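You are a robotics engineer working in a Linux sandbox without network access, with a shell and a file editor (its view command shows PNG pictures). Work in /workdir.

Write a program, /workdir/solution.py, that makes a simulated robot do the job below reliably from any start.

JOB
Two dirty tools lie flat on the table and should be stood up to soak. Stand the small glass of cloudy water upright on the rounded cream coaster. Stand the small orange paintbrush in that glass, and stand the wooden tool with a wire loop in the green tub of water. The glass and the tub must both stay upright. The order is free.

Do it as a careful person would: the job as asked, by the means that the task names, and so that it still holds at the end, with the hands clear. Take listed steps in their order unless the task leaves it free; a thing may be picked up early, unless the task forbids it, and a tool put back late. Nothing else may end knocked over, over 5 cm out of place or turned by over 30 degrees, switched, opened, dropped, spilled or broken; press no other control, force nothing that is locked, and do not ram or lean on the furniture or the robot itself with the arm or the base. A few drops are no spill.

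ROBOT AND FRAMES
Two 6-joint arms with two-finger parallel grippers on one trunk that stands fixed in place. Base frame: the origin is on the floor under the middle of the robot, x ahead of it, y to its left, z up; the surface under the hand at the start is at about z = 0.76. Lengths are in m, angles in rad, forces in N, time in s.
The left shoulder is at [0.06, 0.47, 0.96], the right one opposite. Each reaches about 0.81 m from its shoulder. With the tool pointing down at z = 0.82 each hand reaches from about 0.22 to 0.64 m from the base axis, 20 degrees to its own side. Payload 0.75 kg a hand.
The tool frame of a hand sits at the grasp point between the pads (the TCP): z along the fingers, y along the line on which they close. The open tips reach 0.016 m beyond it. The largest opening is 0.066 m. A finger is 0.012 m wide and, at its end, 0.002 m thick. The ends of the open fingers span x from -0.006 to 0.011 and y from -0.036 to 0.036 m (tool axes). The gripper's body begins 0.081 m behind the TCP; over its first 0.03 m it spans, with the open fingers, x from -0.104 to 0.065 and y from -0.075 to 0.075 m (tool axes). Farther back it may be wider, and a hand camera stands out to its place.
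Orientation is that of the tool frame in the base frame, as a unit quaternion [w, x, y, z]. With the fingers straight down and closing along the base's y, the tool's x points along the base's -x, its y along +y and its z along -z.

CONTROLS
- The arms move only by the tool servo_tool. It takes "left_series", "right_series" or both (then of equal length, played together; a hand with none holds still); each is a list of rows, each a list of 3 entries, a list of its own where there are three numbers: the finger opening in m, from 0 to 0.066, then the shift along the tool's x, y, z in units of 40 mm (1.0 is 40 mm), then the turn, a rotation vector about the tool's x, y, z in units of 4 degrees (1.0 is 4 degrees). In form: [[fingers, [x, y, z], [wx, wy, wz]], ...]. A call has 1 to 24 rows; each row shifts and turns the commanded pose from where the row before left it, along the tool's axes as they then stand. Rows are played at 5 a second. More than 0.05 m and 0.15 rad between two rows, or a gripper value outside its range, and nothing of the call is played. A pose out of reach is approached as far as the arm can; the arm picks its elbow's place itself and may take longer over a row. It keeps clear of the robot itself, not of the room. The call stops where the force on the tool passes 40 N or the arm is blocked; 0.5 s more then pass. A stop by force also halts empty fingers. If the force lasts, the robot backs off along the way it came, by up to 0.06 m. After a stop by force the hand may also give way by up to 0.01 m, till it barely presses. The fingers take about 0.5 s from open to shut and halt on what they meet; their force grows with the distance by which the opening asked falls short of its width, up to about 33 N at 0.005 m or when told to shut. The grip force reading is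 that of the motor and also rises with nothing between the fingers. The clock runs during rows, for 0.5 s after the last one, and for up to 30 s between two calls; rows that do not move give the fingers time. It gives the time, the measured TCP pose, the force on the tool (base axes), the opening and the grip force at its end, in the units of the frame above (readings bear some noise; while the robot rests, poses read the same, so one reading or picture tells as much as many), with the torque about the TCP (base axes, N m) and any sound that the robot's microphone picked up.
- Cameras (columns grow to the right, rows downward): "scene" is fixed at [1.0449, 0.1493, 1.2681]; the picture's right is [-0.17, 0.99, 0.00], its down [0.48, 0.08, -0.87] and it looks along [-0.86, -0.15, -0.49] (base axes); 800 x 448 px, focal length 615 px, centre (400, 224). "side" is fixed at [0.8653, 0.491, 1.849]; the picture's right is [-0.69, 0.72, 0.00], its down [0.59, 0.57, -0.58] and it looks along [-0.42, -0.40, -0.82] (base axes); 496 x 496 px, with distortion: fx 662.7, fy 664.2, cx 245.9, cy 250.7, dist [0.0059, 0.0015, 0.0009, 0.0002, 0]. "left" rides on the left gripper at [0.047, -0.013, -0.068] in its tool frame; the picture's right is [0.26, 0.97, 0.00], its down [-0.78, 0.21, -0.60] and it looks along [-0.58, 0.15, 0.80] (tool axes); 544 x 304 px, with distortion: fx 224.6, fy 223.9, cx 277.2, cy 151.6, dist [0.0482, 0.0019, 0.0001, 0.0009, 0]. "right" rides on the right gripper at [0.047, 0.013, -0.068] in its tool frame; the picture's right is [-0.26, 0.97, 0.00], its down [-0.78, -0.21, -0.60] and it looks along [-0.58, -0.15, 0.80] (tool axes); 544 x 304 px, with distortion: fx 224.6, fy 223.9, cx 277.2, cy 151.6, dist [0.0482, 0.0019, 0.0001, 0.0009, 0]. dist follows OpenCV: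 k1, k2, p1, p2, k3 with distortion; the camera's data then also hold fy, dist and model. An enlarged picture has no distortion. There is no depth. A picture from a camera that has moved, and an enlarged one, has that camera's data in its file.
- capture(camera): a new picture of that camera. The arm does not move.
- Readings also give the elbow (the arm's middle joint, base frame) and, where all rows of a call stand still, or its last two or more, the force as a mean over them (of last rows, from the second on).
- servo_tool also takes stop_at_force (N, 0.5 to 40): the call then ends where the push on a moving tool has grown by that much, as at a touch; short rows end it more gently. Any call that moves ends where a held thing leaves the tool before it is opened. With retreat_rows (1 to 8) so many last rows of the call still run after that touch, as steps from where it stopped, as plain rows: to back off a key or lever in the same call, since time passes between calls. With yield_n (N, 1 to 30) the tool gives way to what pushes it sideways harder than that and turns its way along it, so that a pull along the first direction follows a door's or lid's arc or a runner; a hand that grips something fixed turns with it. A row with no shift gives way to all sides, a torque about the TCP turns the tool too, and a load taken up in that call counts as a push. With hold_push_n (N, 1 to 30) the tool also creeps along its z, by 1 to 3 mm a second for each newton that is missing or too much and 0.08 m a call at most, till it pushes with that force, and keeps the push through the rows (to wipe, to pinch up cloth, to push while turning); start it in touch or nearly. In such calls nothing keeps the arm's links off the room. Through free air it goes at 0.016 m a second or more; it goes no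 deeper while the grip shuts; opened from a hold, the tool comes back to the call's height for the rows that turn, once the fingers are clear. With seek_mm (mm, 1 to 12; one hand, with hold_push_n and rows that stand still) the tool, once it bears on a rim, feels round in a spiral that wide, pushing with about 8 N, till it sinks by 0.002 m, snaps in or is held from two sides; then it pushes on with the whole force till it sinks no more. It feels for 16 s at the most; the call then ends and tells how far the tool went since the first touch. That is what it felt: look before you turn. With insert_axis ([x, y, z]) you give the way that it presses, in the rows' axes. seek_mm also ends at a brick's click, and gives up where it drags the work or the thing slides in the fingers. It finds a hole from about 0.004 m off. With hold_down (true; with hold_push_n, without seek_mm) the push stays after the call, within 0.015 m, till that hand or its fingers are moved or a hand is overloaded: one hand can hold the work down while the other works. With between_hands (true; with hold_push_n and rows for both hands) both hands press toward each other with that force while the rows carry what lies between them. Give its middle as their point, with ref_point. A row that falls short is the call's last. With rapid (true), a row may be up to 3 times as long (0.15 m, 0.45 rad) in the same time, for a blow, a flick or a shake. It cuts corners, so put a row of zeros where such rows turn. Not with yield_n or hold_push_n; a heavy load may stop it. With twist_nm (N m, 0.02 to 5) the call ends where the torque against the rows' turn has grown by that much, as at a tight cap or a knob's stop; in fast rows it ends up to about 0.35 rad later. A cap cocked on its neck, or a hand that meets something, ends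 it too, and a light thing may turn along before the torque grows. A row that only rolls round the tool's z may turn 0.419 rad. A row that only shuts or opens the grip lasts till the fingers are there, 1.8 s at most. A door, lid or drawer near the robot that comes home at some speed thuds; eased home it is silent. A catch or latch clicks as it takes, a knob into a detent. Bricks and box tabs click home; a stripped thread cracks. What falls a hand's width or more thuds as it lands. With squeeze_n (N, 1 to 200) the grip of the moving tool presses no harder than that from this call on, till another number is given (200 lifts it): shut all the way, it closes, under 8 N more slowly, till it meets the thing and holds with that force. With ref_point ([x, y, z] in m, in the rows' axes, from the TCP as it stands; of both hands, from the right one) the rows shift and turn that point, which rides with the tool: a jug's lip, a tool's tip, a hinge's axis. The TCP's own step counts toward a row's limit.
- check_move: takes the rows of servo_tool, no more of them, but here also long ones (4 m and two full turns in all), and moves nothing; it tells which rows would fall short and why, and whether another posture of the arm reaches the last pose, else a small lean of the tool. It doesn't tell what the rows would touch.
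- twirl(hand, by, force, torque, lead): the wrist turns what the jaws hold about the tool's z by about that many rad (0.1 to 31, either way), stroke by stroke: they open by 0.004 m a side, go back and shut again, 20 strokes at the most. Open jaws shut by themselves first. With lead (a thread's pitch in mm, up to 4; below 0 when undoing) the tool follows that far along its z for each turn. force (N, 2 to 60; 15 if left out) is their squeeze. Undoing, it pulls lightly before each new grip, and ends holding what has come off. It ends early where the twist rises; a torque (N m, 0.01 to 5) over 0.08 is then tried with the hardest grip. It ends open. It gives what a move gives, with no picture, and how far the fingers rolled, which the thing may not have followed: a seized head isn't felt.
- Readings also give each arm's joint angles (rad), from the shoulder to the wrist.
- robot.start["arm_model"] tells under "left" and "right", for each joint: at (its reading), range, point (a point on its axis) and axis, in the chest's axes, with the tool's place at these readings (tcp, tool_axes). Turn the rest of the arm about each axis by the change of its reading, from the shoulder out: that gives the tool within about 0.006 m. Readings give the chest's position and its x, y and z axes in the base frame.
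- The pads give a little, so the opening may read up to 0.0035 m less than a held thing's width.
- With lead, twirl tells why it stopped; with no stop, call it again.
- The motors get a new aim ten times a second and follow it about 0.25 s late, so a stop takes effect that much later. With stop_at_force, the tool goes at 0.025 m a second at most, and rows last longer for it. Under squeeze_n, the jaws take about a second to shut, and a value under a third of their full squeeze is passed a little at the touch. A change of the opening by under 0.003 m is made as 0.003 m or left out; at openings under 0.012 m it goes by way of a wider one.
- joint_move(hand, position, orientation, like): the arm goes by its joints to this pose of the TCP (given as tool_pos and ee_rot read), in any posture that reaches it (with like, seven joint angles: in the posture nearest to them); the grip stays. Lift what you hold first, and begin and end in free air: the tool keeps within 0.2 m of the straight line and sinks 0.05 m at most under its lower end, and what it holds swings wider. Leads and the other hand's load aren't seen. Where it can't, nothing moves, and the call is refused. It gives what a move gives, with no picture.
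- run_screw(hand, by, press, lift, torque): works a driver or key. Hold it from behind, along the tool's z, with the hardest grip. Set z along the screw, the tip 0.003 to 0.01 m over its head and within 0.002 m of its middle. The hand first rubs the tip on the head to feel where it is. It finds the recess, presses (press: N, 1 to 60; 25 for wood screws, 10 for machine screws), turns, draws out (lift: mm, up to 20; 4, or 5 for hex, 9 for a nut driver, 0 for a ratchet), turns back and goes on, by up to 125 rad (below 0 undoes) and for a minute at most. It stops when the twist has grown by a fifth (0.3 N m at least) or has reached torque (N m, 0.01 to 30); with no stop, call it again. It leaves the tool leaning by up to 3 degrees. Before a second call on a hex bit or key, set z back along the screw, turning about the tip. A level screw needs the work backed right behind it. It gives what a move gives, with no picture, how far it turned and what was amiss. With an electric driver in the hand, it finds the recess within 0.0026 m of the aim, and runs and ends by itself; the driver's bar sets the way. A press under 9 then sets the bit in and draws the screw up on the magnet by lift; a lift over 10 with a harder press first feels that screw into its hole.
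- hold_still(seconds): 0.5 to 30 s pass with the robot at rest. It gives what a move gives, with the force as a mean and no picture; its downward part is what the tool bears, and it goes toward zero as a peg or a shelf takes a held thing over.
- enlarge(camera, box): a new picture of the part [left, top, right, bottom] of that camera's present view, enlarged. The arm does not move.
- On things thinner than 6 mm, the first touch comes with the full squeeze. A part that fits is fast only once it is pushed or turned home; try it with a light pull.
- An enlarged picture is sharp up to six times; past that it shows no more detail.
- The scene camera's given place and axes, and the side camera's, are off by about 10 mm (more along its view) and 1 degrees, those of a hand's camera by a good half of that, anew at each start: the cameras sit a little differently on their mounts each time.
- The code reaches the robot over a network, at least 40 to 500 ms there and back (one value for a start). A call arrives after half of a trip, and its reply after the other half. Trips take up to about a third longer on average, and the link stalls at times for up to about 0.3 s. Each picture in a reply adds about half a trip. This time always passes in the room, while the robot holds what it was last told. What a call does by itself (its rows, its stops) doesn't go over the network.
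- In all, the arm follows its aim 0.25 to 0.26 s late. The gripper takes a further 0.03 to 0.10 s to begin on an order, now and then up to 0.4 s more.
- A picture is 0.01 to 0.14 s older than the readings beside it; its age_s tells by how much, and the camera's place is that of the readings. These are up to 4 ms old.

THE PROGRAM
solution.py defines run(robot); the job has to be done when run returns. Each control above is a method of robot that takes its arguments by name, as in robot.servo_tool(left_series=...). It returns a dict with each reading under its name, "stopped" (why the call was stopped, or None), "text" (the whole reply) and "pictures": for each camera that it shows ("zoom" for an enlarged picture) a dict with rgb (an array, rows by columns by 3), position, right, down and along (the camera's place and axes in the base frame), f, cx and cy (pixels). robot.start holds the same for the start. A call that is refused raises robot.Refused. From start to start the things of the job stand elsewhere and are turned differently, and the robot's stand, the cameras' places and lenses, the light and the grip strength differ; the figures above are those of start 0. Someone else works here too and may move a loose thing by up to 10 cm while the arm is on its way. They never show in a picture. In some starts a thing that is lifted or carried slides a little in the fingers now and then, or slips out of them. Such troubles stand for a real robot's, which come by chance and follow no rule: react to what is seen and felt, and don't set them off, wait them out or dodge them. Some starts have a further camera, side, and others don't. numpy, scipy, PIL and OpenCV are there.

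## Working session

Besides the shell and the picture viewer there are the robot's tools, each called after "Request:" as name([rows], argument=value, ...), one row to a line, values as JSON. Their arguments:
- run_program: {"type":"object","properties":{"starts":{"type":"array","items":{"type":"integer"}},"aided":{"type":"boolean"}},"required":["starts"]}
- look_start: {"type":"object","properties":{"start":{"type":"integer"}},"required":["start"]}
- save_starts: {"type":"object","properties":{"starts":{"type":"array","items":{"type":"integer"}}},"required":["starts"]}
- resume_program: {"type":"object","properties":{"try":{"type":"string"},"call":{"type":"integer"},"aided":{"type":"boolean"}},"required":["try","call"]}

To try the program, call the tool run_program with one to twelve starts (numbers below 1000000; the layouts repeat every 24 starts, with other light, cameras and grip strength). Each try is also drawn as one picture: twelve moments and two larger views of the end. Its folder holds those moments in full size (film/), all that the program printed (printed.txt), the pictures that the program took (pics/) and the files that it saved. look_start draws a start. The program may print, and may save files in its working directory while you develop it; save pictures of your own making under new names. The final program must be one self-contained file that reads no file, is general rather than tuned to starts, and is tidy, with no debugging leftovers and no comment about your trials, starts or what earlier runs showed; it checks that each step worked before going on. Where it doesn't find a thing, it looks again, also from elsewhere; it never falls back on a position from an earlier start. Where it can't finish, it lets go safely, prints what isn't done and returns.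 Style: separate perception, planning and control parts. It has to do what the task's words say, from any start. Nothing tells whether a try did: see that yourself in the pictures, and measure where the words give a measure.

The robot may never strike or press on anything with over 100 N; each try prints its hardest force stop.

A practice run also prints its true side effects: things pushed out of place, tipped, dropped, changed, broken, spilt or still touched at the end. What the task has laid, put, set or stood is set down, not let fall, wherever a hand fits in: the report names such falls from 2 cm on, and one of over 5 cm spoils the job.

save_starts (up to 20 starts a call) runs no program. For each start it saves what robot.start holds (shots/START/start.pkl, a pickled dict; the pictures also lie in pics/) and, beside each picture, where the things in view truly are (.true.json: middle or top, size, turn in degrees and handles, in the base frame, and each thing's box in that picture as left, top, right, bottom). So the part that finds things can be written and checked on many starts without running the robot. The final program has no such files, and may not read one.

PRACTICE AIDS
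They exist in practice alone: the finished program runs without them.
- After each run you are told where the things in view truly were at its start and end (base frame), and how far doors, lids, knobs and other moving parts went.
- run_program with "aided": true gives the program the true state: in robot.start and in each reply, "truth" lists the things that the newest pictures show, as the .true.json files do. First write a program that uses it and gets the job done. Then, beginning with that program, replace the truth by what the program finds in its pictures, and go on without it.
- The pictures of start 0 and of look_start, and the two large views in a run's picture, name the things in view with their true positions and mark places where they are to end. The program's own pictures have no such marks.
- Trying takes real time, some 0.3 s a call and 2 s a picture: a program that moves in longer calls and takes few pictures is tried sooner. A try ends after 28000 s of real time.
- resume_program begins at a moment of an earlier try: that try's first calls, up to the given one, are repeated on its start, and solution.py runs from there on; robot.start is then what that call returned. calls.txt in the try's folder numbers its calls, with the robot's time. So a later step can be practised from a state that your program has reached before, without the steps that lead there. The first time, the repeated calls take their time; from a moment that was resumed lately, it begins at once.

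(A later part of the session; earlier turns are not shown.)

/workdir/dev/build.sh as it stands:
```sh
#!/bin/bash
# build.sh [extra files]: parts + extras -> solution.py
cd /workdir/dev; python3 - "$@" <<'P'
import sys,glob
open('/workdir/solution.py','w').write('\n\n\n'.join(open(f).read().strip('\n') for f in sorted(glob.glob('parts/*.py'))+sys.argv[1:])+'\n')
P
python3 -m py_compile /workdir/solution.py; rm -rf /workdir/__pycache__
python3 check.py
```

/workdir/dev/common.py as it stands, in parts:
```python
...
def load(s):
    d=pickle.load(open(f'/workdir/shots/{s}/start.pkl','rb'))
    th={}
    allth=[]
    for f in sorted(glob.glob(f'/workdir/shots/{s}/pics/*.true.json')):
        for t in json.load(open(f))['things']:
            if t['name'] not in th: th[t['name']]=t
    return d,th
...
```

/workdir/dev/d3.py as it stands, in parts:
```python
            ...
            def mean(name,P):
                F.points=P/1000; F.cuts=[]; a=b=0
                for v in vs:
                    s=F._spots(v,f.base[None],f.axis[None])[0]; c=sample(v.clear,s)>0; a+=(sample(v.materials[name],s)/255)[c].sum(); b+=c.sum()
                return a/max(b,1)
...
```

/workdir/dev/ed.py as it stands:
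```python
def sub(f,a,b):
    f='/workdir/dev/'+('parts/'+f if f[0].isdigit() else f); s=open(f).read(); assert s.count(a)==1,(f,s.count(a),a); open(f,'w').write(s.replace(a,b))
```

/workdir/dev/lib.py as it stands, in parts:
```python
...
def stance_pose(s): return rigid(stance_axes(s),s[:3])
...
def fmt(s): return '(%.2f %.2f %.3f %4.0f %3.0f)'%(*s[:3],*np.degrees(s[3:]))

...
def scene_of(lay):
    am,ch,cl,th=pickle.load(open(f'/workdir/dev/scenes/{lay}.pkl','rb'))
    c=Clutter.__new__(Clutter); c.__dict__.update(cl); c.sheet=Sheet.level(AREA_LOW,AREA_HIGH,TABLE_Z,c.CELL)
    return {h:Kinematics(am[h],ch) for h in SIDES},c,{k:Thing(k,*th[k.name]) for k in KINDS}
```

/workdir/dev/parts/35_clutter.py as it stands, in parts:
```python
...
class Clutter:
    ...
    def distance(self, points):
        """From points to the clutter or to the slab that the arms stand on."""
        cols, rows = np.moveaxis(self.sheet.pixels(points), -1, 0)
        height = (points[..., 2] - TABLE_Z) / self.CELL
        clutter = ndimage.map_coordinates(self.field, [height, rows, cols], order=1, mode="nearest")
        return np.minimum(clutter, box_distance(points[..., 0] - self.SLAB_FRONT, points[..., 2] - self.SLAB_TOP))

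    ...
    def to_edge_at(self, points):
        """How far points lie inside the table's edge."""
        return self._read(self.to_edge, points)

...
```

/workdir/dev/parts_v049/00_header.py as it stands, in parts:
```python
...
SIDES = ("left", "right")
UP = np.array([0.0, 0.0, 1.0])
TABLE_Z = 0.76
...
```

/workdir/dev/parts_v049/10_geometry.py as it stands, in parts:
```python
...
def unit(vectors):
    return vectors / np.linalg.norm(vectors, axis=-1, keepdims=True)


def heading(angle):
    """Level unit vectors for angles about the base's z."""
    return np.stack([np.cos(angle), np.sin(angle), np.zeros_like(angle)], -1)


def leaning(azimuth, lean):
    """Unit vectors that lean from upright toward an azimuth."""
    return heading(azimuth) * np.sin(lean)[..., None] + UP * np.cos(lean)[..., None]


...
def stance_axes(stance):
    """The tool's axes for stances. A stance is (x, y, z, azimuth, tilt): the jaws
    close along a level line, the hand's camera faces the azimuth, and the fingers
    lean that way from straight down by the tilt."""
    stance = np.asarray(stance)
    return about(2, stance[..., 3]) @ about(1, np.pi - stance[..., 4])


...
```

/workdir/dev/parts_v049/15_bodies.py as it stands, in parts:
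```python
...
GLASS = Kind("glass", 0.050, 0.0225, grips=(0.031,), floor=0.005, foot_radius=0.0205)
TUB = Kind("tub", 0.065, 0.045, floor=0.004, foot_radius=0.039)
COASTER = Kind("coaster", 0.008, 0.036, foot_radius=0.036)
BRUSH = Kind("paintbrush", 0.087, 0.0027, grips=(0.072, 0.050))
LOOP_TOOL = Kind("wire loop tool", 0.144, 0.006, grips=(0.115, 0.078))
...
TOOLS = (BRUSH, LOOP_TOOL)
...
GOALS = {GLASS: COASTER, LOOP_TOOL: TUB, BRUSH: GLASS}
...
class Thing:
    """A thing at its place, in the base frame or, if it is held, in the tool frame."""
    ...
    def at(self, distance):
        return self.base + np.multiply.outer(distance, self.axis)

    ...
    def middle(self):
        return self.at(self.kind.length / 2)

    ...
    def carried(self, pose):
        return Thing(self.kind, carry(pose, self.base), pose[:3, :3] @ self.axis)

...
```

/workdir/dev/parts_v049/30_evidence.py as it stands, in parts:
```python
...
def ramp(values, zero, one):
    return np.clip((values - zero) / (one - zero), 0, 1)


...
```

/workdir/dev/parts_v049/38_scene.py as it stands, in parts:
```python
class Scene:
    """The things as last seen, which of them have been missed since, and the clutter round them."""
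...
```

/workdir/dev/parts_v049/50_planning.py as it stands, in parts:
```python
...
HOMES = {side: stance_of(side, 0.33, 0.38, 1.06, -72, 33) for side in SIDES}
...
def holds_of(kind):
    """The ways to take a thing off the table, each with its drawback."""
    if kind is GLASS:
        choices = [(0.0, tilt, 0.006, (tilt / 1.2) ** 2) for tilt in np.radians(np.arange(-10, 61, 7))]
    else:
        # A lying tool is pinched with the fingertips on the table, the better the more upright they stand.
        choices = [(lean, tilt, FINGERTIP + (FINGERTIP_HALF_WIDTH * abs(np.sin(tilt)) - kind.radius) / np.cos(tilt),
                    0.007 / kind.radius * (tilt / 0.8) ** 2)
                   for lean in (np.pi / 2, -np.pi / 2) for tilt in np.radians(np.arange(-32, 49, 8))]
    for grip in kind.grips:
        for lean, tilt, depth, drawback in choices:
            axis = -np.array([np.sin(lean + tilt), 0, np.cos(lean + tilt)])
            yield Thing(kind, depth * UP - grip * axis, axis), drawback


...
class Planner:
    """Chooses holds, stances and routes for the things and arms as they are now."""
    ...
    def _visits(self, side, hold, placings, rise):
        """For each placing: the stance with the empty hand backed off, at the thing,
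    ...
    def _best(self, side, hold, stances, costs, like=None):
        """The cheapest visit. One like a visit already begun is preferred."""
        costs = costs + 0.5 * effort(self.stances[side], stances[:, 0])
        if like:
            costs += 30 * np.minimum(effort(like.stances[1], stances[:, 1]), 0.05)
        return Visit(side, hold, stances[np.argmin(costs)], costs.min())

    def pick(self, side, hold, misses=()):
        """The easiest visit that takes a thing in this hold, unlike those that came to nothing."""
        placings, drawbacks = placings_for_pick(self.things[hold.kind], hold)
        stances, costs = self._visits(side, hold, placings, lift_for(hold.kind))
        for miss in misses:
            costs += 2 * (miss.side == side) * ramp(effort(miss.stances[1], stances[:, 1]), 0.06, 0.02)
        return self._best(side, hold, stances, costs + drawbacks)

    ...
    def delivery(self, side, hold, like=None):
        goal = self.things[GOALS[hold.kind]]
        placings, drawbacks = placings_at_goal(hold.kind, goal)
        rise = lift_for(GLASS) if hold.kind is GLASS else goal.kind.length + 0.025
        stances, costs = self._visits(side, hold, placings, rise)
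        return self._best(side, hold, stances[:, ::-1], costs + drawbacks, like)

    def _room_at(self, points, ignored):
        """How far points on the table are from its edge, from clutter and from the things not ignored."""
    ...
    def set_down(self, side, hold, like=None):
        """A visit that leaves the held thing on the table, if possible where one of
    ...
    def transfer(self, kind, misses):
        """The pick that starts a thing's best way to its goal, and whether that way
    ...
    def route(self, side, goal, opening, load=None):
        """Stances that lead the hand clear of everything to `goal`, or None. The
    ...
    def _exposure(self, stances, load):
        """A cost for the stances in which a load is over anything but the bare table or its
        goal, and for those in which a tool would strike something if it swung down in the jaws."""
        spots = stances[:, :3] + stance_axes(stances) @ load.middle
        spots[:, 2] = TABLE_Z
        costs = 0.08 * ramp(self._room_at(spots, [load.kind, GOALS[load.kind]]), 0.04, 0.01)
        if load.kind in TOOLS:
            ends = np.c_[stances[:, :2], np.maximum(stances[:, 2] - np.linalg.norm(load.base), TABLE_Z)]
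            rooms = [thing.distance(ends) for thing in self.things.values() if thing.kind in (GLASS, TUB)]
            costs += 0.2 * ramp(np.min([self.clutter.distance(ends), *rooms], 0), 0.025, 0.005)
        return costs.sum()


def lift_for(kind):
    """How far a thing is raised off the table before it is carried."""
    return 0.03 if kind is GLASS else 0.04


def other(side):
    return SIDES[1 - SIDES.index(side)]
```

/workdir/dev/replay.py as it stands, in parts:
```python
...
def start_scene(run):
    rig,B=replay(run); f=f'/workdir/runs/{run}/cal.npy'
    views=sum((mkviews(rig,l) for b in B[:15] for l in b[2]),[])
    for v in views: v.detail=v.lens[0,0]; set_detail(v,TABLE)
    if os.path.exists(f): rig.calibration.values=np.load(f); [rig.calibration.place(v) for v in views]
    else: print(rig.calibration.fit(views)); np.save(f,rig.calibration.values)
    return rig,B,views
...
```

```bash
cd /workdir/dev; export OMP_NUM_THREADS=1 OPENBLAS_NUM_THREADS=1; python3 - <<'P'
from ed import sub
sub('50_planning.py','''        stances, costs = self._visits(side, hold, placings, rise)
        return self._best(side, hold, stances[:, ::-1], costs + drawbacks, like)
''','''        stances, costs = self._visits(side, hold, placings, rise)
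        costs += drawbacks + W1 * self._fall_risk(stances[:, 2], hold)
        return self._best(side, hold, stances[:, ::-1], costs, like)
''')
sub('50_planning.py','''        if load.kind in TOOLS:
            ends = np.c_''','''        costs += W2 * self._fall_risk(stances, load)
        if load.kind in TOOLS:
            ends = np.c_''')
sub('50_planning.py','''        return costs.sum()
''','''        return costs.sum()

    def _fall_risk(self, stances, load):
        """For each stance, roughly the chance that a load dropped there ends off the table.
        The higher it is the farther it strays, and a leaning tool skids the way it leans."""
        axes = stance_axes(stances)
        middles, along = stances[:, :3] + axes @ load.middle, axes @ load.axis
        height = np.maximum(middles[:, 2:] - TABLE_Z, 0.01)
        ends = middles + np.multiply.outer(np.linspace(0, 3, 5), height * along[:, 2:] * along)
        return ramp(self.clutter.to_edge_at(ends), 0.5 * height[:, 0], 0).mean(0)
''')
P
cat > v1.py <<'P'
import lib,sys,time
from lib import *
lib.W1,lib.W2=float(sys.argv[1]),float(sys.argv[2]); H=HOMES; rng=np.random.default_rng(0)
def mc(c,r,hold):
    out=[]
    for s in r:
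        t=hold.carried(stance_pose(s)); h=t.middle[2]-TABLE_Z
        e=t.middle+h*(np.outer(rng.exponential(1.1,300),t.axis*t.axis[2])+0.28*rng.normal(size=(300,3)))
        out.append(np.mean(c.to_edge_at(e)<0.002))
    return np.sum(out)*0.012/0.25
tot=[]
for lay in range(24):
    K,c,things=scene_of(lay); todo=[GLASS,LOOP_TOOL,BRUSH]; out=[]; risk=0; cost=0; n=0; t0=time.time()
    for leg in range(8):
        if not todo: break
        kind=todo[0]; v,rel=Planner(K,c,things,dict(H)).transfer(kind,[])
        if not v: out.append('NONE'); break
        P=Planner(K,c,things,{**H,v.side:v.stances[2]}); w=P.set_down(v.side,v.hold) if rel else P.delivery(v.side,v.hold)
        r=P.route(v.side,w.stances[0],2*kind.radius,v.hold)
        if r is None: out.append('NOROUTE'); break
        k=mc(c,r,v.hold); risk+=k; n+=1; things[kind]=t=v.hold.carried(stance_pose(w.stances[1]))
        out.append('%s%s%s%.1f r%.2f L%d%s'%(kind.name[0],v.side[0],'~' if rel else '',v.cost,k,len(r),'' if rel or kind is GLASS else ' >%d'%np.degrees(np.arctan2(t.axis[1],t.axis[0]))))
        if not rel: todo.remove(kind)
    print(lay,'|'.join(out),'%ds'%(time.time()-t0),flush=True); tot.append((risk,n))
print('mean risk, carries',np.mean(tot,0))
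P
(timeout 570 python3 v1.py 0 0 > /tmp/a.txt 2>&1 & timeout 570 python3 v1.py 1.5 0.25 > /tmp/b.txt 2>&1; wait); cat /tmp/a.txt /tmp/b.txt | cut -c1-150
```

```text
0 gr1.0 r0.00 L29|wr~2.7 r0.00 L27|wl0.8 r0.07 L27 >59|pr1.0 r0.25 L25 >150 10s
1 gr0.6 r0.00 L14|wl1.7 r0.03 L29 >0|pr1.0 r0.26 L32 >135 2s
2 gl0.6 r0.00 L13|wr~2.4 r0.00 L15|wl0.8 r0.11 L45 >-59|pr~2.8 r0.00 L14|pl1.0 r0.00 L27 >29 21s
3 gr0.9 r0.00 L22|wl1.3 r0.20 L47 >0|pr1.1 r0.18 L41 >104 2s
4 gr0.8 r0.00 L21|wr~2.3 r0.00 L12|wl0.7 r0.02 L43 >-89|pr1.0 r0.03 L23 >105 10s
5 gr0.8 r0.00 L17|wr1.0 r0.16 L41 >30|pr~2.9 r0.00 L16|pl1.0 r0.00 L33 >29 11s
6 gr1.0 r0.00 L23|wl1.1 r0.03 L36 >-75|pr1.0 r0.01 L27 >90 2s
7 gr0.8 r0.00 L19|wr~2.3 r0.00 L11|wl0.8 r0.06 L36 >-75|pr1.0 r0.04 L31 >105 9s
8 gr0.8 r0.00 L22|wr~2.3 r0.00 L24|wl0.8 r0.06 L45 >0|pr1.9 r0.00 L37 >14 6s
9 gr0.5 r0.00 L24|wr2.7 r0.02 L47 >59|pr1.0 r0.22 L33 >135 2s
10 gl0.7 r0.00 L10|wl0.9 r0.08 L43 >0|pr1.1 r0.05 L25 >119 2s
11 gl0.6 r0.00 L17|wr2.4 r0.07 L34 >29|pr1.8 r0.07 L33 >135 1s
12 gr0.9 r0.00 L20|wl2.1 r0.13 L37 >-14|pl1.6 r0.01 L33 >29 2s
13 gr0.7 r0.00 L19|wr~2.3 r0.00 L15|wl0.8 r0.04 L33 >15|pr1.0 r0.01 L20 >120 8s
14 gl1.1 r0.00 L27|wl1.7 r0.03 L30 >45|pr1.2 r0.07 L35 >105 1s
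15 gr1.0 r0.00 L25|wr~2.8 r0.00 L14|wl1.2 r0.01 L46 >-89|pr1.1 r0.13 L23 >164 7s
16 gl2.3 r0.00 L22|wl0.9 r0.03 L43 >-90|pr1.5 r0.08 L34 >135 2s
17 gr1.1 r0.00 L29|wr~3.2 r0.00 L19|wl1.2 r0.08 L50 >0|pr2.0 r0.02 L23 >119 4s
18 gl0.5 r0.00 L9|wl1.9 r0.03 L29 >15|pr~4.8 r0.00 L13|pl1.0 r0.00 L36 >30 13s
19 gl0.5 r0.00 L10|wl1.0 r0.07 L48 >0|pr1.1 r0.10 L33 >105 2s
20 gl0.5 r0.00 L9|wl1.7 r0.11 L45 >-74|pr~4.8 r0.00 L18|pl1.0 r0.27 L32 >-165 9s
21 gr0.8 r0.00 L26|wr~2.5 r0.00 L40|wl1.0 r0.04 L57 >-45|pr1.0 r0.33 L31 >120 6s
22 gl3.7 r0.00 L32|wr~2.3 r0.00 L13|wl0.8 r0.05 L33 >-90|pr1.3 r0.08 L27 >150 12s
23 gr1.3 r0.00 L23|wr~2.3 r0.00 L20|wl0.8 r0.10 L42 >-15|pr2.4 r0.23 L44 >120 6s
mean risk, carries [0.17046667 3.625     ]
0 gr1.0 r0.00 L29|wr~2.7 r0.00 L27|wl0.8 r0.01 L51 >-59|pr1.3 r0.02 L47 >-45 10s
1 gr0.6 r0.00 L14|wl1.7 r0.04 L70 >-75|pr1.1 r0.01 L43 >0 2s
2 gl0.6 r0.00 L13|wr~2.5 r0.00 L15|wl0.9 r0.06 L51 >-59|pr~2.8 r0.00 L14|pl1.0 r0.00 L27 >29 20s
3 gr0.9 r0.00 L22|wl1.3 r0.03 L44 >-75|pr1.1 r0.01 L46 >104 2s
4 gr0.8 r0.00 L21|wr~2.3 r0.00 L12|wl0.8 r0.02 L43 >-89|pr1.1 r0.02 L21 >105 9s
5 gr0.8 r0.00 L17|wr1.0 r0.02 L42 >30|pr~2.9 r0.00 L16|pl1.0 r0.00 L33 >29 11s
6 gr1.0 r0.00 L23|wl1.1 r0.03 L36 >-75|pr1.0 r0.01 L27 >90 2s
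7 gr0.8 r0.00 L19|wr~2.3 r0.00 L11|wl0.8 r0.04 L38 >-60|pr1.0 r0.01 L36 >105 8s
8 gr0.8 r0.00 L22|wr~2.3 r0.00 L24|wl0.8 r0.02 L56 >-74|pr1.9 r0.00 L37 >14 7s
9 gr0.5 r0.00 L24|wr2.7 r0.02 L47 >59|pr1.0 r0.01 L38 >105 3s
10 gl0.7 r0.00 L10|wl0.9 r0.04 L58 >-59|pr1.1 r0.01 L30 >119 2s
11 gl0.6 r0.00 L17|wr2.4 r0.03 L45 >29|pr~3.0 r0.00 L11|pr1.4 r0.00 L40 >0 10s
12 gr0.9 r0.00 L20|wl2.9 r0.06 L36 >-14|pl1.6 r0.01 L33 >29 4s
13 gr0.7 r0.00 L19|wr~2.3 r0.00 L15|wl0.8 r0.02 L53 >-75|pr1.0 r0.01 L23 >105 9s
14 gl1.1 r0.00 L27|wl1.8 r0.02 L29 >29|pr1.2 r0.02 L38 >105 1s
15 gr1.0 r0.00 L25|wr~2.8 r0.00 L14|wl1.2 r0.01 L46 >-89|pr1.3 r0.03 L48 >-60 7s
16 gl2.3 r0.00 L22|wl0.9 r0.03 L43 >-90|pr1.5 r0.01 L42 >120 2s
17 gr1.1 r0.00 L29|wr~3.2 r0.00 L19|wl1.2 r0.01 L58 >-60|pr2.4 r0.00 L43 >-30 4s
18 gl0.5 r0.00 L9|wl1.9 r0.03 L29 >30|pr~4.8 r0.00 L13|pl1.0 r0.00 L36 >30 13s
19 gl0.5 r0.00 L10|wl1.1 r0.02 L54 >-75|pr1.1 r0.01 L36 >105 1s
20 gl0.5 r0.00 L9|wl1.7 r0.04 L58 >-30|pr~4.1 r0.00 L20|pl1.3 r0.00 L38 >45 13s
21 gr0.8 r0.00 L26|wr~2.6 r0.00 L40|wl1.1 r0.02 L55 >-45|pr1.4 r0.02 L44 >90 6s
22 gl3.7 r0.00 L32|wr~2.3 r0.00 L13|wl0.8 r0.02 L36 >-105|pr1.8 r0.00 L43 >29 12s
23 gr1.3 r0.00 L23|wr~2.3 r0.00 L20|wl0.8 r0.04 L55 >-59|pr2.4 r0.01 L51 >14 6s
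mean risk, carries [0.03745333 3.66666667]
```

```bash
cd /workdir/dev; export OMP_NUM_THREADS=1 OPENBLAS_NUM_THREADS=1; (timeout 570 python3 v1.py 1.5 0.1 > /tmp/c.txt 2>&1 & timeout 570 python3 v1.py 1.0 0.15 > /tmp/d.txt 2>&1; wait); for f in a b c d; do tail -1 /tmp/$f.txt; grep -o ' L[0-9]*' /tmp/$f.txt | tr -d ' L' | awk '{s+=$1} END{print s/24}'; done; cat /tmp/d.txt | cut -c1-150
```

```text
mean risk, carries [0.17046667 3.625     ]
102.375
mean risk, carries [0.03745333 3.66666667]
116.625
mean risk, carries [0.04652    3.66666667]
115.458
mean risk, carries [0.04444 3.625  ]
115.042
0 gr1.0 r0.00 L29|wr~2.7 r0.00 L27|wl0.8 r0.01 L51 >-59|pr1.3 r0.02 L47 >-45 10s
1 gr0.6 r0.00 L14|wl1.7 r0.04 L70 >-75|pr1.1 r0.01 L43 >0 2s
2 gl0.6 r0.00 L13|wr~2.4 r0.00 L15|wl0.9 r0.06 L51 >-59|pr~2.8 r0.00 L14|pl1.0 r0.00 L27 >29 21s
3 gr0.9 r0.00 L22|wl1.3 r0.04 L42 >-75|pr1.1 r0.01 L46 >104 2s
4 gr0.8 r0.00 L21|wr~2.3 r0.00 L12|wl0.8 r0.02 L43 >-89|pr1.0 r0.01 L21 >105 10s
5 gr0.8 r0.00 L17|wr1.0 r0.02 L42 >30|pr~2.9 r0.00 L16|pl1.0 r0.00 L33 >29 12s
6 gr1.0 r0.00 L23|wl1.1 r0.03 L36 >-75|pr1.0 r0.01 L27 >90 2s
7 gr0.8 r0.00 L19|wr~2.3 r0.00 L11|wl0.8 r0.04 L38 >-60|pr1.0 r0.01 L36 >105 8s
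8 gr0.8 r0.00 L22|wr~2.3 r0.00 L24|wl0.8 r0.02 L56 >-74|pr1.9 r0.00 L37 >14 6s
9 gr0.5 r0.00 L24|wr2.7 r0.02 L47 >59|pr1.0 r0.01 L38 >105 3s
10 gl0.7 r0.00 L10|wl0.9 r0.05 L58 >-59|pr1.1 r0.02 L30 >119 2s
11 gl0.6 r0.00 L17|wr2.4 r0.03 L45 >29|pr2.6 r0.08 L33 >135 5s
12 gr0.9 r0.00 L20|wl2.6 r0.08 L40 >-14|pl1.6 r0.01 L33 >29 3s
13 gr0.7 r0.00 L19|wr~2.3 r0.00 L15|wl0.8 r0.03 L56 >-74|pr1.0 r0.00 L23 >105 7s
14 gl1.1 r0.00 L27|wl1.8 r0.02 L29 >29|pr1.2 r0.02 L38 >105 1s
15 gr1.0 r0.00 L25|wr~2.8 r0.00 L14|wl1.2 r0.01 L46 >-89|pr1.2 r0.03 L48 >-60 7s
16 gl2.3 r0.00 L22|wl0.9 r0.03 L43 >-90|pr1.5 r0.01 L42 >120 2s
17 gr1.1 r0.00 L29|wr~3.2 r0.00 L19|wl1.2 r0.02 L58 >-60|pr2.3 r0.02 L23 >119 3s
18 gl0.5 r0.00 L9|wl1.9 r0.02 L29 >30|pr~4.8 r0.00 L13|pl1.0 r0.00 L36 >30 10s
19 gl0.5 r0.00 L10|wl1.1 r0.02 L54 >-75|pr1.1 r0.00 L36 >105 1s
20 gl0.5 r0.00 L9|wl1.7 r0.04 L56 >-45|pr~4.1 r0.00 L20|pl1.3 r0.00 L38 >45 11s
21 gr0.8 r0.00 L26|wr~2.5 r0.00 L40|wl1.1 r0.04 L57 >-45|pr1.3 r0.02 L39 >104 6s
22 gl3.7 r0.00 L32|wr~2.3 r0.00 L13|wl0.8 r0.02 L36 >-105|pr1.8 r0.00 L43 >29 12s
23 gr1.3 r0.00 L23|wr~2.3 r0.00 L20|wl0.8 r0.04 L55 >-59|pr2.4 r0.01 L51 >14 5s
mean risk, carries [0.04444 3.625  ]
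```

```bash
cd /workdir/dev; export OMP_NUM_THREADS=1 OPENBLAS_NUM_THREADS=1; sed -i 's/W1 \*/1.5 */; s/W2 \*/0.2 */' parts/50_planning.py; cat > v2.py <<'P'
import lib,sys,time
from lib import *
H=HOMES; rng=np.random.default_rng(int(sys.argv[1])); t0=time.time(); SC=[scene_of(l) for l in range(24)]
def holds(kind,grips):
    for h,d in holds_of(replace(kind,grips=grips)): yield Thing(kind,h.base,h.axis),d
def best(P,kind,grips):
    return min(P.pick(s,h).cost+d for h,d in holds(kind,grips) for s in SIDES)
SP={BRUSH:(0.030,0.014),LOOP_TOOL:(0.045,0.134)}
res=[]; base_open=lib.opening_for
while time.time()-t0<480:
    lay=rng.integers(24); K,c,th=SC[lay]; th=dict(th); kind=TOOLS[rng.integers(2)]
    th[GLASS]=Thing(GLASS,th[COASTER].at(0.008),UP); o=TOOLS[kind is BRUSH]
    if rng.random()<0.5:
        ax=leaning(np.array(rng.uniform(0,6.3)),np.array(0.45 if o is BRUSH else 0.65)); g=th[GOALS[o]]; th[o]=Thing(o,g.at(0.005)-0.6*g.kind.foot_radius*unit(ax*[1,1,0]),ax)
    goal=th[GOALS[kind]].base; u=rng.random(); m=u*goal+(1-u)*th[kind].middle+0.05*rng.normal(size=3); m[2]=TABLE_Z+kind.radius
    ax=heading(np.array(rng.uniform(0,6.3))); t=Thing(kind,m-ax*kind.length/2,ax); pts=t.at(np.linspace(0,kind.length,15))
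    gap=min(min(x.distance(pts).min() for k,x in th.items() if k is not kind),c.distance(pts).min()+0.005)-kind.radius
    if gap<0 or c.to_edge_at(m[None])[0]<0.005: continue
    if gap>0.035: res.append((kind is BRUSH,1,1,1,1)); continue
    th[kind]=t; P=Planner(K,c,th,dict(H)); lib.opening_for=base_open
    a=best(P,kind,kind.grips); b=cc=d=a
    if np.isinf(a):
        b=best(P,kind,SP[kind][:1]); cc=min(b,best(P,kind,SP[kind][1:])); d=cc
        if np.isinf(cc):
            lib.opening_for=lambda k:2*k.radius+0.012; d=best(P,kind,kind.grips+SP[kind])
        print(lay,kind.name[:5],m.round(3),'gap %.3f'%gap,*['%.1f'%x for x in (a,b,cc,d)],{k.name[:4]:round(float(x.distance(pts).min()),3) for k,x in th.items() if k is not kind and x.distance(pts).min()<0.035},'clutter %.3f'%c.distance(pts).min(),flush=True)
    res.append((kind is BRUSH,*np.isfinite([a,b,cc,d])))
res=np.array(res,float)
for b in (0,1): print('brush' if b else 'loop',(res[:,0]==b).sum(),res[res[:,0]==b,1:].mean(0).round(3))
P
(python3 v2.py 0 > /tmp/a.txt 2>&1 & python3 v2.py 1 > /tmp/b.txt 2>&1; wait); head -40 /tmp/a.txt | cut -c1-150; tail -n2 /tmp/a.txt /tmp/b.txt
```

```text
22 paint [0.448 0.064 0.763] gap 0.002 inf inf inf 8.5 {'tub': 0.005} clutter 0.096
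21 paint [0.37  0.112 0.763] gap 0.003 inf inf inf inf {'coas': 0.021, 'glas': 0.035} clutter 0.001
2 wire  [0.522 0.079 0.766] gap 0.001 inf inf 2.9 2.9 {'tub': 0.007} clutter 0.107
2 paint [0.429 0.116 0.763] gap 0.006 inf inf 3.0 3.0 {'coas': 0.009, 'glas': 0.023} clutter 0.033
13 wire  [0.511 0.045 0.766] gap 0.003 inf inf inf 5.9 {'tub': 0.009} clutter 0.110
9 wire  [0.645 0.016 0.766] gap 0.015 inf inf inf inf {} clutter 0.016
8 paint [0.315 0.114 0.763] gap 0.005 inf 3.9 1.4 1.4 {'coas': 0.035} clutter 0.002
12 paint [0.452 0.084 0.763] gap 0.003 inf inf inf 5.8 {'coas': 0.006, 'glas': 0.02} clutter 0.010
3 paint [0.394 0.178 0.763] gap 0.000 inf inf 3.8 3.8 {'coas': 0.008, 'glas': 0.022} clutter -0.002
17 wire  [0.511 0.081 0.766] gap 0.010 inf inf 5.5 5.5 {'tub': 0.016} clutter 0.034
1 paint [0.338 0.116 0.763] gap 0.000 inf inf inf inf {} clutter -0.002
19 wire  [0.611 0.101 0.766] gap 0.015 inf inf inf inf {'tub': 0.021} clutter 0.051
22 wire  [0.461 0.034 0.766] gap 0.012 inf 1.4 1.4 1.4 {'tub': 0.018} clutter 0.142
9 wire  [0.629 0.007 0.766] gap 0.017 inf inf inf inf {'tub': 0.023} clutter 0.022
10 wire  [0.407 0.014 0.766] gap 0.001 inf 2.4 2.4 2.4 {'coas': 0.007, 'glas': 0.021} clutter 0.116
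1 wire  [0.548 0.134 0.766] gap 0.013 inf 7.7 2.6 2.6 {'tub': 0.019} clutter 0.035
13 paint [0.356 0.04  0.763] gap 0.005 inf 3.9 1.3 1.3 {'coas': 0.008, 'glas': 0.022} clutter 0.110
20 paint [0.557 0.01  0.763] gap 0.015 inf inf inf inf {'tub': 0.017} clutter 0.237
5 wire  [0.363 0.102 0.766] gap 0.004 inf inf 2.4 2.4 {'tub': 0.01, 'coas': 0.02, 'glas': 0.034} clutter 0.023
12 paint [0.395 0.123 0.763] gap 0.005 inf inf inf inf {'coas': 0.019, 'glas': 0.033} clutter 0.002
12 wire  [0.681 0.027 0.766] gap 0.004 inf inf inf inf {'tub': 0.024} clutter 0.005
8 wire  [0.457 0.084 0.766] gap 0.000 inf inf inf 5.3 {'tub': 0.035, 'coas': 0.006, 'glas': 0.02} clutter 0.027
11 paint [ 0.194 -0.126  0.763] gap 0.004 inf inf inf 3.5 {} clutter 0.002
6 wire  [0.432 0.094 0.766] gap 0.008 inf 4.2 4.2 4.2 {'tub': 0.022, 'coas': 0.014, 'glas': 0.028} clutter 0.061
22 paint [ 0.192 -0.123  0.763] gap 0.015 inf 7.2 6.2 6.2 {'coas': 0.023} clutter 0.013
12 wire  [0.587 0.037 0.766] gap 0.007 inf 4.8 4.8 4.8 {'tub': 0.013} clutter 0.109
18 paint [0.546 0.085 0.763] gap 0.003 inf 7.0 5.4 5.4 {'tub': 0.006} clutter 0.123
1 paint [ 0.321 -0.031  0.763] gap 0.008 inf inf inf inf {'wire': 0.01} clutter 0.108
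10 wire  [ 0.206 -0.1    0.766] gap 0.004 inf 3.1 3.1 3.1 {} clutter 0.005
0 paint [ 0.349 -0.008  0.763] gap 0.007 inf 1.4 0.5 0.5 {'coas': 0.009, 'glas': 0.023} clutter 0.113
18 paint [0.506 0.108 0.763] gap 0.007 inf inf 6.2 6.2 {'tub': 0.01} clutter 0.096
21 paint [0.318 0.106 0.763] gap 0.006 inf inf inf 3.6 {'coas': 0.009, 'glas': 0.023} clutter 0.011
20 wire  [0.445 0.049 0.766] gap 0.007 inf 2.6 2.6 2.6 {'tub': 0.013} clutter 0.146
23 wire  [0.631 0.012 0.766] gap 0.008 inf inf inf inf {'tub': 0.014} clutter 0.151
22 paint [0.196 0.026 0.763] gap 0.009 inf inf 6.3 6.3 {'coas': 0.029} clutter 0.006
13 wire  [0.521 0.037 0.766] gap 0.013 inf 6.6 2.4 2.4 {'tub': 0.019} clutter 0.125
6 wire  [0.495 0.068 0.766] gap 0.000 inf 2.0 2.0 2.0 {'tub': 0.006} clutter 0.137
3 paint [0.319 0.153 0.763] gap 0.009 inf inf 4.1 4.1 {'coas': 0.013, 'glas': 0.027} clutter 0.006
1 wire  [0.491 0.047 0.766] gap 0.005 inf inf inf 4.6 {'tub': 0.011} clutter 0.032
10 paint [ 0.338 -0.048  0.763] gap 0.006 inf 2.8 1.0 1.0 {'coas': 0.009, 'glas': 0.023} clutter 0.136
==> /tmp/a.txt <==
loop 1792 [0.964 0.979 0.985 0.992]
brush 2101 [0.973 0.986 0.991 0.995]

==> /tmp/b.txt <==
loop 1813 [0.963 0.978 0.984 0.991]
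brush 2083 [0.977 0.987 0.993 0.996]
```

```bash
cd /workdir/dev; grep -n "grips" parts/*.py; grep -n -i -B1 -A12 "BRUSH:" parts/3*.py | head -60
```

```text
parts/00_header.py:6:that suits both the pick and the delivery, looks again before it grips, while it carries
parts/15_bodies.py:12:    grips: tuple = ()       # where along the axis it may be held
parts/15_bodies.py:17:GLASS = Kind("glass", 0.050, 0.0225, grips=(0.031,), floor=0.005, foot_radius=0.0205)
parts/15_bodies.py:20:BRUSH = Kind("paintbrush", 0.087, 0.0027, grips=(0.072, 0.050))
parts/15_bodies.py:21:LOOP_TOOL = Kind("wire loop tool", 0.144, 0.006, grips=(0.115, 0.078))
parts/50_planning.py:42:    for grip in kind.grips:
parts/32_finding.py-53-        Cue("brass", 0.2, stripes([23, 26, 29]), stripes([23, 26, 29], [-8, 8]))]),
parts/32_finding.py:54:    BRUSH: Looks(0.064, (LOOP_TOOL,), [
parts/32_finding.py-55-        Cue("orange", 0.45, stripes(range(48, 81, 8), [-1.2, 1.2]), stripes(range(48, 81, 8), [-5, 5]), 0.38),
parts/32_finding.py-56-        Cue("orange", 0.2, stripes([43, 45, 83, 85]), stripes([36, 39, 89, 92])),
parts/32_finding.py-57-        Cue("orange", 0.2, stripes([4, 7, 10]), stripes([4, 7, 10], [-5, 5])),
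parts/32_finding.py-58-        Cue("pale", 0.15, stripes(range(16, 39, 4)), stripes(range(16, 39, 8), [-5, 5]))]),
parts/32_finding.py-59-}
parts/32_finding.py-60-
parts/32_finding.py-61-
parts/32_finding.py-62-class Finder:
parts/32_finding.py-63-    """Fits one kind of thing to the masked parts of some views."""
parts/32_finding.py-64-
parts/32_finding.py-65-    def __init__(self, kind, views, masks):
parts/32_finding.py-66-        self.kind, self.looks, self.views, self.masks = kind, LOOKS[kind], views, masks
```

```bash
cd /workdir/dev; export OMP_NUM_THREADS=1 OPENBLAS_NUM_THREADS=1; python3 - <<'P'
from ed import sub
sub('15_bodies.py','''    grips: tuple = ()       # where along the axis it may be held
''','''    grips: tuple = ()       # where along the axis it is best held
    spare_grips: tuple = ()     # where else, if it lies hemmed in
''')
sub('15_bodies.py','''    grips: tuple = ()       # where along the axis it is best held
    spare_grips: tuple = ()     # where else, if it lies hemmed in
    floor: float = 0.0      # a vessel's inner floor over its foot
''','''    grips: tuple = ()           # where along the axis it is best held
    spare_grips: tuple = ()     # where else, if it lies hemmed in
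    floor: float = 0.0          # a vessel's inner floor over its foot
''')
sub('15_bodies.py','grips=(0.072, 0.050))','grips=(0.072, 0.050), spare_grips=(0.032, 0.019))')
sub('15_bodies.py','grips=(0.115, 0.078))','grips=(0.115, 0.078), spare_grips=(0.045, 0.133))')
sub('50_planning.py','''    for grip in kind.grips:
''','''    for grip in kind.grips + kind.spare_grips:
''')
sub('50_planning.py','''            yield Thing(kind, depth * UP - grip * axis, axis), drawback
''','''            yield Thing(kind, depth * UP - grip * axis, axis), drawback + 2 * (grip in kind.spare_grips)
''')
P
sed -i 's/^lib.W1,lib.W2=.*; H=HOMES/H=HOMES/' v1.py; sed -i "s/out.append('%s%s%s%.1f r%.2f L%d%s'%(kind.name\[0\],/out.append('%s%s%s%.1f r%.2f L%d%s'%(kind.name[0]+'%d'%(-1e3*v.hold.base@v.hold.axis),/" v1.py
cat > v3.py <<'P'
from replay import *
rig,B,views=start_scene('049_start282'); S=Scene(views); things=S.things; K,c,H=rig.kinematics,S.clutter,HOMES
things[GLASS]=Thing(GLASS,things[COASTER].at(0.008),UP)
ax=leaning(np.array(np.radians(45.)),np.array(0.73)); things[LOOP_TOOL]=Thing(LOOP_TOOL,things[TUB].base+[0.012,0.015,0.053]-ax*0.072,ax)
ax=-heading(np.array(np.radians(-98.))); things[BRUSH]=Thing(BRUSH,things[TUB].base+[-0.051,-0.048,0.0027]-ax*0.0435,ax)
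for i in range(3):
    v,rel=Planner(K,c,things,dict(H)).transfer(BRUSH,[])
    print(v and (v.side,rel,v.cost,fmt(v.stances[1]),-v.hold.base@v.hold.axis))
    if not v or not rel: break
    P=Planner(K,c,things,{**H,v.side:v.stances[2]}); w=P.set_down(v.side,v.hold); things[BRUSH]=v.hold.carried(stance_pose(w.stances[1])); print(things[BRUSH].middle,P.route(v.side,w.stances[0],0.005,v.hold) is not None)
P
(timeout 570 python3 v1.py > /tmp/c.txt 2>&1 & python3 v3.py; wait); cut -c1-150 /tmp/c.txt
```

```text
('left', True, np.float64(7.599925338148417), '(0.45 0.09 0.777  -81  -8)', np.float64(0.017054893119450173))
[ 0.29   -0.06    0.7627] True
('right', False, np.float64(0.996695072195194), '(0.32 -0.07 0.777  -15  -8)', np.float64(0.07394510688054984))
0 g36r1.0 r0.00 L29|w78r~2.7 r0.00 L27|w118l0.8 r0.01 L51 >-59|p76r1.3 r0.02 L47 >-45 13s
1 g36r0.6 r0.00 L14|w113l1.7 r0.04 L70 >-75|p73r1.1 r0.01 L43 >0 3s
2 g36l0.6 r0.00 L13|w115r~2.5 r0.00 L15|w116l0.9 r0.06 L51 >-59|p48r~2.8 r0.00 L14|p73l1.0 r0.00 L27 >29 29s
3 g36r0.9 r0.00 L22|w115l1.3 r0.03 L44 >-75|p73r1.1 r0.01 L46 >104 4s
4 g36r0.8 r0.00 L21|w115r~2.3 r0.00 L12|w116l0.8 r0.02 L43 >-89|p73r1.1 r0.02 L21 >105 15s
5 g36r0.8 r0.00 L17|w115r1.0 r0.02 L42 >30|p45r~2.9 r0.00 L16|p73l1.0 r0.00 L33 >29 19s
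6 g36r1.0 r0.00 L23|w113l1.1 r0.03 L36 >-75|p73r1.0 r0.01 L27 >90 4s
7 g36r0.8 r0.00 L19|w115r~2.3 r0.00 L11|w116l0.8 r0.04 L38 >-60|p73r1.0 r0.01 L36 >105 15s
8 g36r0.8 r0.00 L22|w115r~2.3 r0.00 L24|w116l0.8 r0.02 L56 >-74|p72r1.9 r0.00 L37 >14 11s
9 g36r0.5 r0.00 L24|w113r2.7 r0.02 L47 >59|p73r1.0 r0.01 L38 >105 5s
10 g36l0.7 r0.00 L10|w116l0.9 r0.04 L58 >-59|p73r1.1 r0.01 L30 >119 4s
11 g36l0.6 r0.00 L17|w113r2.4 r0.03 L45 >29|p48r~3.0 r0.00 L11|p76r1.4 r0.00 L40 >0 15s
12 g36r0.9 r0.00 L20|w115l2.9 r0.08 L40 >-14|p76l1.6 r0.01 L33 >29 6s
13 g36r0.7 r0.00 L19|w78r~2.3 r0.00 L15|w116l0.8 r0.02 L53 >-75|p73r1.0 r0.00 L23 >105 14s
14 g36l1.1 r0.00 L27|w111l1.8 r0.02 L29 >29|p73r1.2 r0.01 L38 >105 3s
15 g36r1.0 r0.00 L25|w115r~2.8 r0.00 L14|w119l1.2 r0.01 L46 >-89|p76r1.3 r0.04 L48 >-60 10s
16 g36l2.3 r0.00 L22|w115l0.9 r0.03 L43 >-90|p73r1.5 r0.01 L42 >120 3s
17 g36r1.1 r0.00 L29|w78r~3.2 r0.00 L19|w119l1.2 r0.01 L58 >-60|p70r2.4 r0.00 L43 >-30 7s
18 g36l0.5 r0.00 L9|w113l1.9 r0.02 L29 >30|p41r~4.8 r0.00 L13|p73l1.0 r0.00 L36 >30 19s
19 g36l0.5 r0.00 L10|w119l1.1 r0.02 L54 >-75|p73r1.1 r0.01 L36 >105 3s
20 g36l0.5 r0.00 L9|w121l1.7 r0.04 L58 >-30|p43r~4.1 r0.00 L20|p76l1.3 r0.00 L38 >45 19s
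21 g36r0.8 r0.00 L26|w115r~2.6 r0.00 L40|w119l1.1 r0.02 L55 >-45|p76r1.4 r0.02 L44 >90 11s
22 g36l3.7 r0.00 L32|w115r~2.3 r0.00 L13|w115l0.8 r0.02 L36 >-105|p78r1.8 r0.00 L43 >29 19s
23 g36r1.3 r0.00 L23|w78r~2.3 r0.00 L20|w116l0.8 r0.04 L55 >-59|p76r2.4 r0.01 L51 >14 11s
mean risk, carries [0.03816667 3.66666667]
```

```bash
cd /workdir/dev; ./build.sh recorder.py; sed -n 378,390p ../runs/049_start282/calls.txt | tr '\n' ';'
```

```text
unused: ['_time']
378 466.1 s enlarge;379 466.4 s enlarge;380 466.7 s enlarge;381 469.3 s servo_tool;382 471.6 s servo_tool;383 474.1 s servo_tool;384 477.6 s servo_tool;385 481.1 s servo_tool;386 482.6 s servo_tool;387 483.5 s joint_move;388 484.5 s servo_tool;389 484.7 s enlarge;390 485.0 s enlarge;
```

Request:
resume_program(try="049_start282", call=388, aided=true)

```text
start 282: the program ran to its end; ended at 765 s after 241 calls; force stops 0; side effects: none; picture: runs/051_start282/film.png
truly, at the start (base frame, m): small glass middle [0.406, 0.049, 0.785], turned -42.0 degrees; round clay coaster middle [0.303, 0.032, 0.764], turned 85.0 degrees; small paintbrush middle [0.525, 0.023, 0.762], turned -151.0 degrees; wire loop tool middle [0.279, -0.045, 0.766], turned 169.0 degrees; clay reclaim tub middle [0.502, 0.168, 0.793], turned 132.0 degrees; clear plastic film middle [0.338, 0.251, 0.773], its own corners [[0.254, 0.321, 0.76], [0.241, 0.201, 0.76], [0.422, 0.181, 0.76], [0.436, 0.298, 0.76]], 99% lying open; clear parts tray middle [0.336, 0.245, 0.769], turned -90.0 degrees; instruction leaflet middle [0.327, 0.239, 0.76], its own corners [[0.238, 0.297, 0.76], [0.258, 0.159, 0.76], [0.416, 0.182, 0.76], [0.396, 0.32, 0.76]], 100% lying open; lid middle [0.622, 0.259, 0.88], turned -96.0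 degrees; vitamin bottle middle [0.622, 0.259, 0.823], turned -96.0 degrees; clay mould tube middle [0.471, 0.445, 0.784], turned -90.0 degrees; used paper towel middle [0.294, 0.447, 0.765], its own corners [[0.246, 0.477, 0.763], [0.292, 0.39, 0.765], [0.342, 0.416, 0.763], [0.297, 0.504, 0.764]], 100% lying open; used paper towel middle [0.285, 0.471, 0.77], its own corners [[0.24, 0.533, 0.769], [0.302, 0.395, 0.768], [0.329, 0.409, 0.771], [0.267, 0.547, 0.771]], 90% lying open; wheel speed dial middle [0.362, 0.531, 0.799], turned to 0.0 degrees (shut 0.0, open 180.0); torn foil strip middle [0.544, 0.512, 0.832], turned -90.0 degrees; clay press middle [0.488, 0.471, 0.788], turned -71.0 degrees
truly, at the end (base frame, m): small glass middle [0.304, 0.03, 0.793], turned -43.0 degrees; round clay coaster middle [0.303, 0.032, 0.764], turned 85.0 degrees; small paintbrush middle [0.314, 0.033, 0.81], turned -164.0 degrees; wire loop tool middle [0.514, 0.183, 0.813], turned -135.0 degrees; clay reclaim tub middle [0.502, 0.168, 0.793], turned 132.0 degrees; wheel head middle [0.358, 0.596, 0.841], turned -90.0 degrees; used paper towel middle [0.294, 0.447, 0.765], its own corners [[0.246, 0.477, 0.763], [0.292, 0.39, 0.765], [0.342, 0.416, 0.763], [0.297, 0.504, 0.764]], 100% lying open; used paper towel middle [0.285, 0.471, 0.77], its own corners [[0.24, 0.533, 0.769], [0.302, 0.395, 0.768], [0.329, 0.409, 0.771], [0.267, 0.547, 0.771]], 90% lying open; cardboard box middle [0.376, 0.536, 0.801], turned -71.0 degrees; clear plastic film middle [0.338, 0.251, 0.773], its own corners [[0.254, 0.321, 0.76], [0.241, 0.201, 0.76], [0.422, 0.181, 0.76], [0.436, 0.298, 0.76]], 99% lying open; splash pan middle [0.358, 0.596, 0.827], turned -79.0 degrees; clear parts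 tray middle [0.336, 0.245, 0.769], turned -90.0 degrees; instruction leaflet middle [0.327, 0.239, 0.76], its own corners [[0.238, 0.297, 0.76], [0.258, 0.159, 0.76], [0.416, 0.182, 0.76], [0.396, 0.32, 0.76]], 100% lying open; clay press cap middle [0.546, 0.533, 0.848], turned -71.0 degrees; mini pottery wheel middle [0.358, 0.596, 0.796], turned -79.0 degrees; lid middle [0.622, 0.259, 0.88], turned -96.0 degrees
truly, parts that move: wheel speed dial turns from 0 (shut) to 180 (open) degrees: 0 at the start, 0 to 0 on the way, 0 at the end
```

```bash
cd /workdir/runs/051_start282; grep -E "MOVE|LET_GO|touched|gripped|hand|lower" notes.txt | cut -c1-200
```

```text
[100 593s] MOVE paint left relayed cost 7.48 (0.449 0.090 0.777 -82 -8) grip 0.017
[116 638s] touched [ 0.4  1.9 -1.2] fz 3.50
[117 640s] gripped w 3.80 fz 2.60
[122 643s] L7 hand paint nv 4 cert 3.72 shift [-1.1  1.3 -3.4] 2.11 err [ 1.3 -1.7  1.5] 2.01
[128 652s] L8 hand paint nv 4 cert 1.68 shift [-0.9 -1.6  3.2] 0.52 err [ 2.1 -1.7  0.9] 0.49
[130 658s] lower (0.393 0.043 0.777 -135 -6) lean 90.00
[136 665s] touched [ 1.2 -1.6  1.1] fz 2.20
[136 665s] lowered True off [ 1.2 -1.6  1.1] fz 2.20
[162 679s] MOVE paint left  cost 1.00 (0.433 0.079 0.777 44 -8) grip 0.074
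[184 714s] touched [ 0.4 -1.3 -1.6] fz 2.20
[185 717s] gripped w 4.20 fz 3.80
[190 719s] L16 hand paint nv 4 cert 1.99 shift [ 0.2 -0.1 -2.9] 1.12 err [ 2.  -2.4 -0.1] 1.78
[197 727s] L17 hand paint nv 4 cert 3.39 shift [1.2 0.2 3.8] 1.14 err [ 1.2 -2.1 -1.3] 1.53
[198 730s] lower (0.316 0.030 0.851 17 60) lean 23.00
[206 738s] L19 hand paint nv 4 cert 3.64 shift [-0.2 -1.6 -0.3] 5.73 err [ 1.3 -3.8 -1.4] 5.45
[206 738s] lowered True off [-1.6  0.7  0.2] fz -7.50
[207 742s] MOVED small paintbrush [-1. -1. -8.] since 206
```

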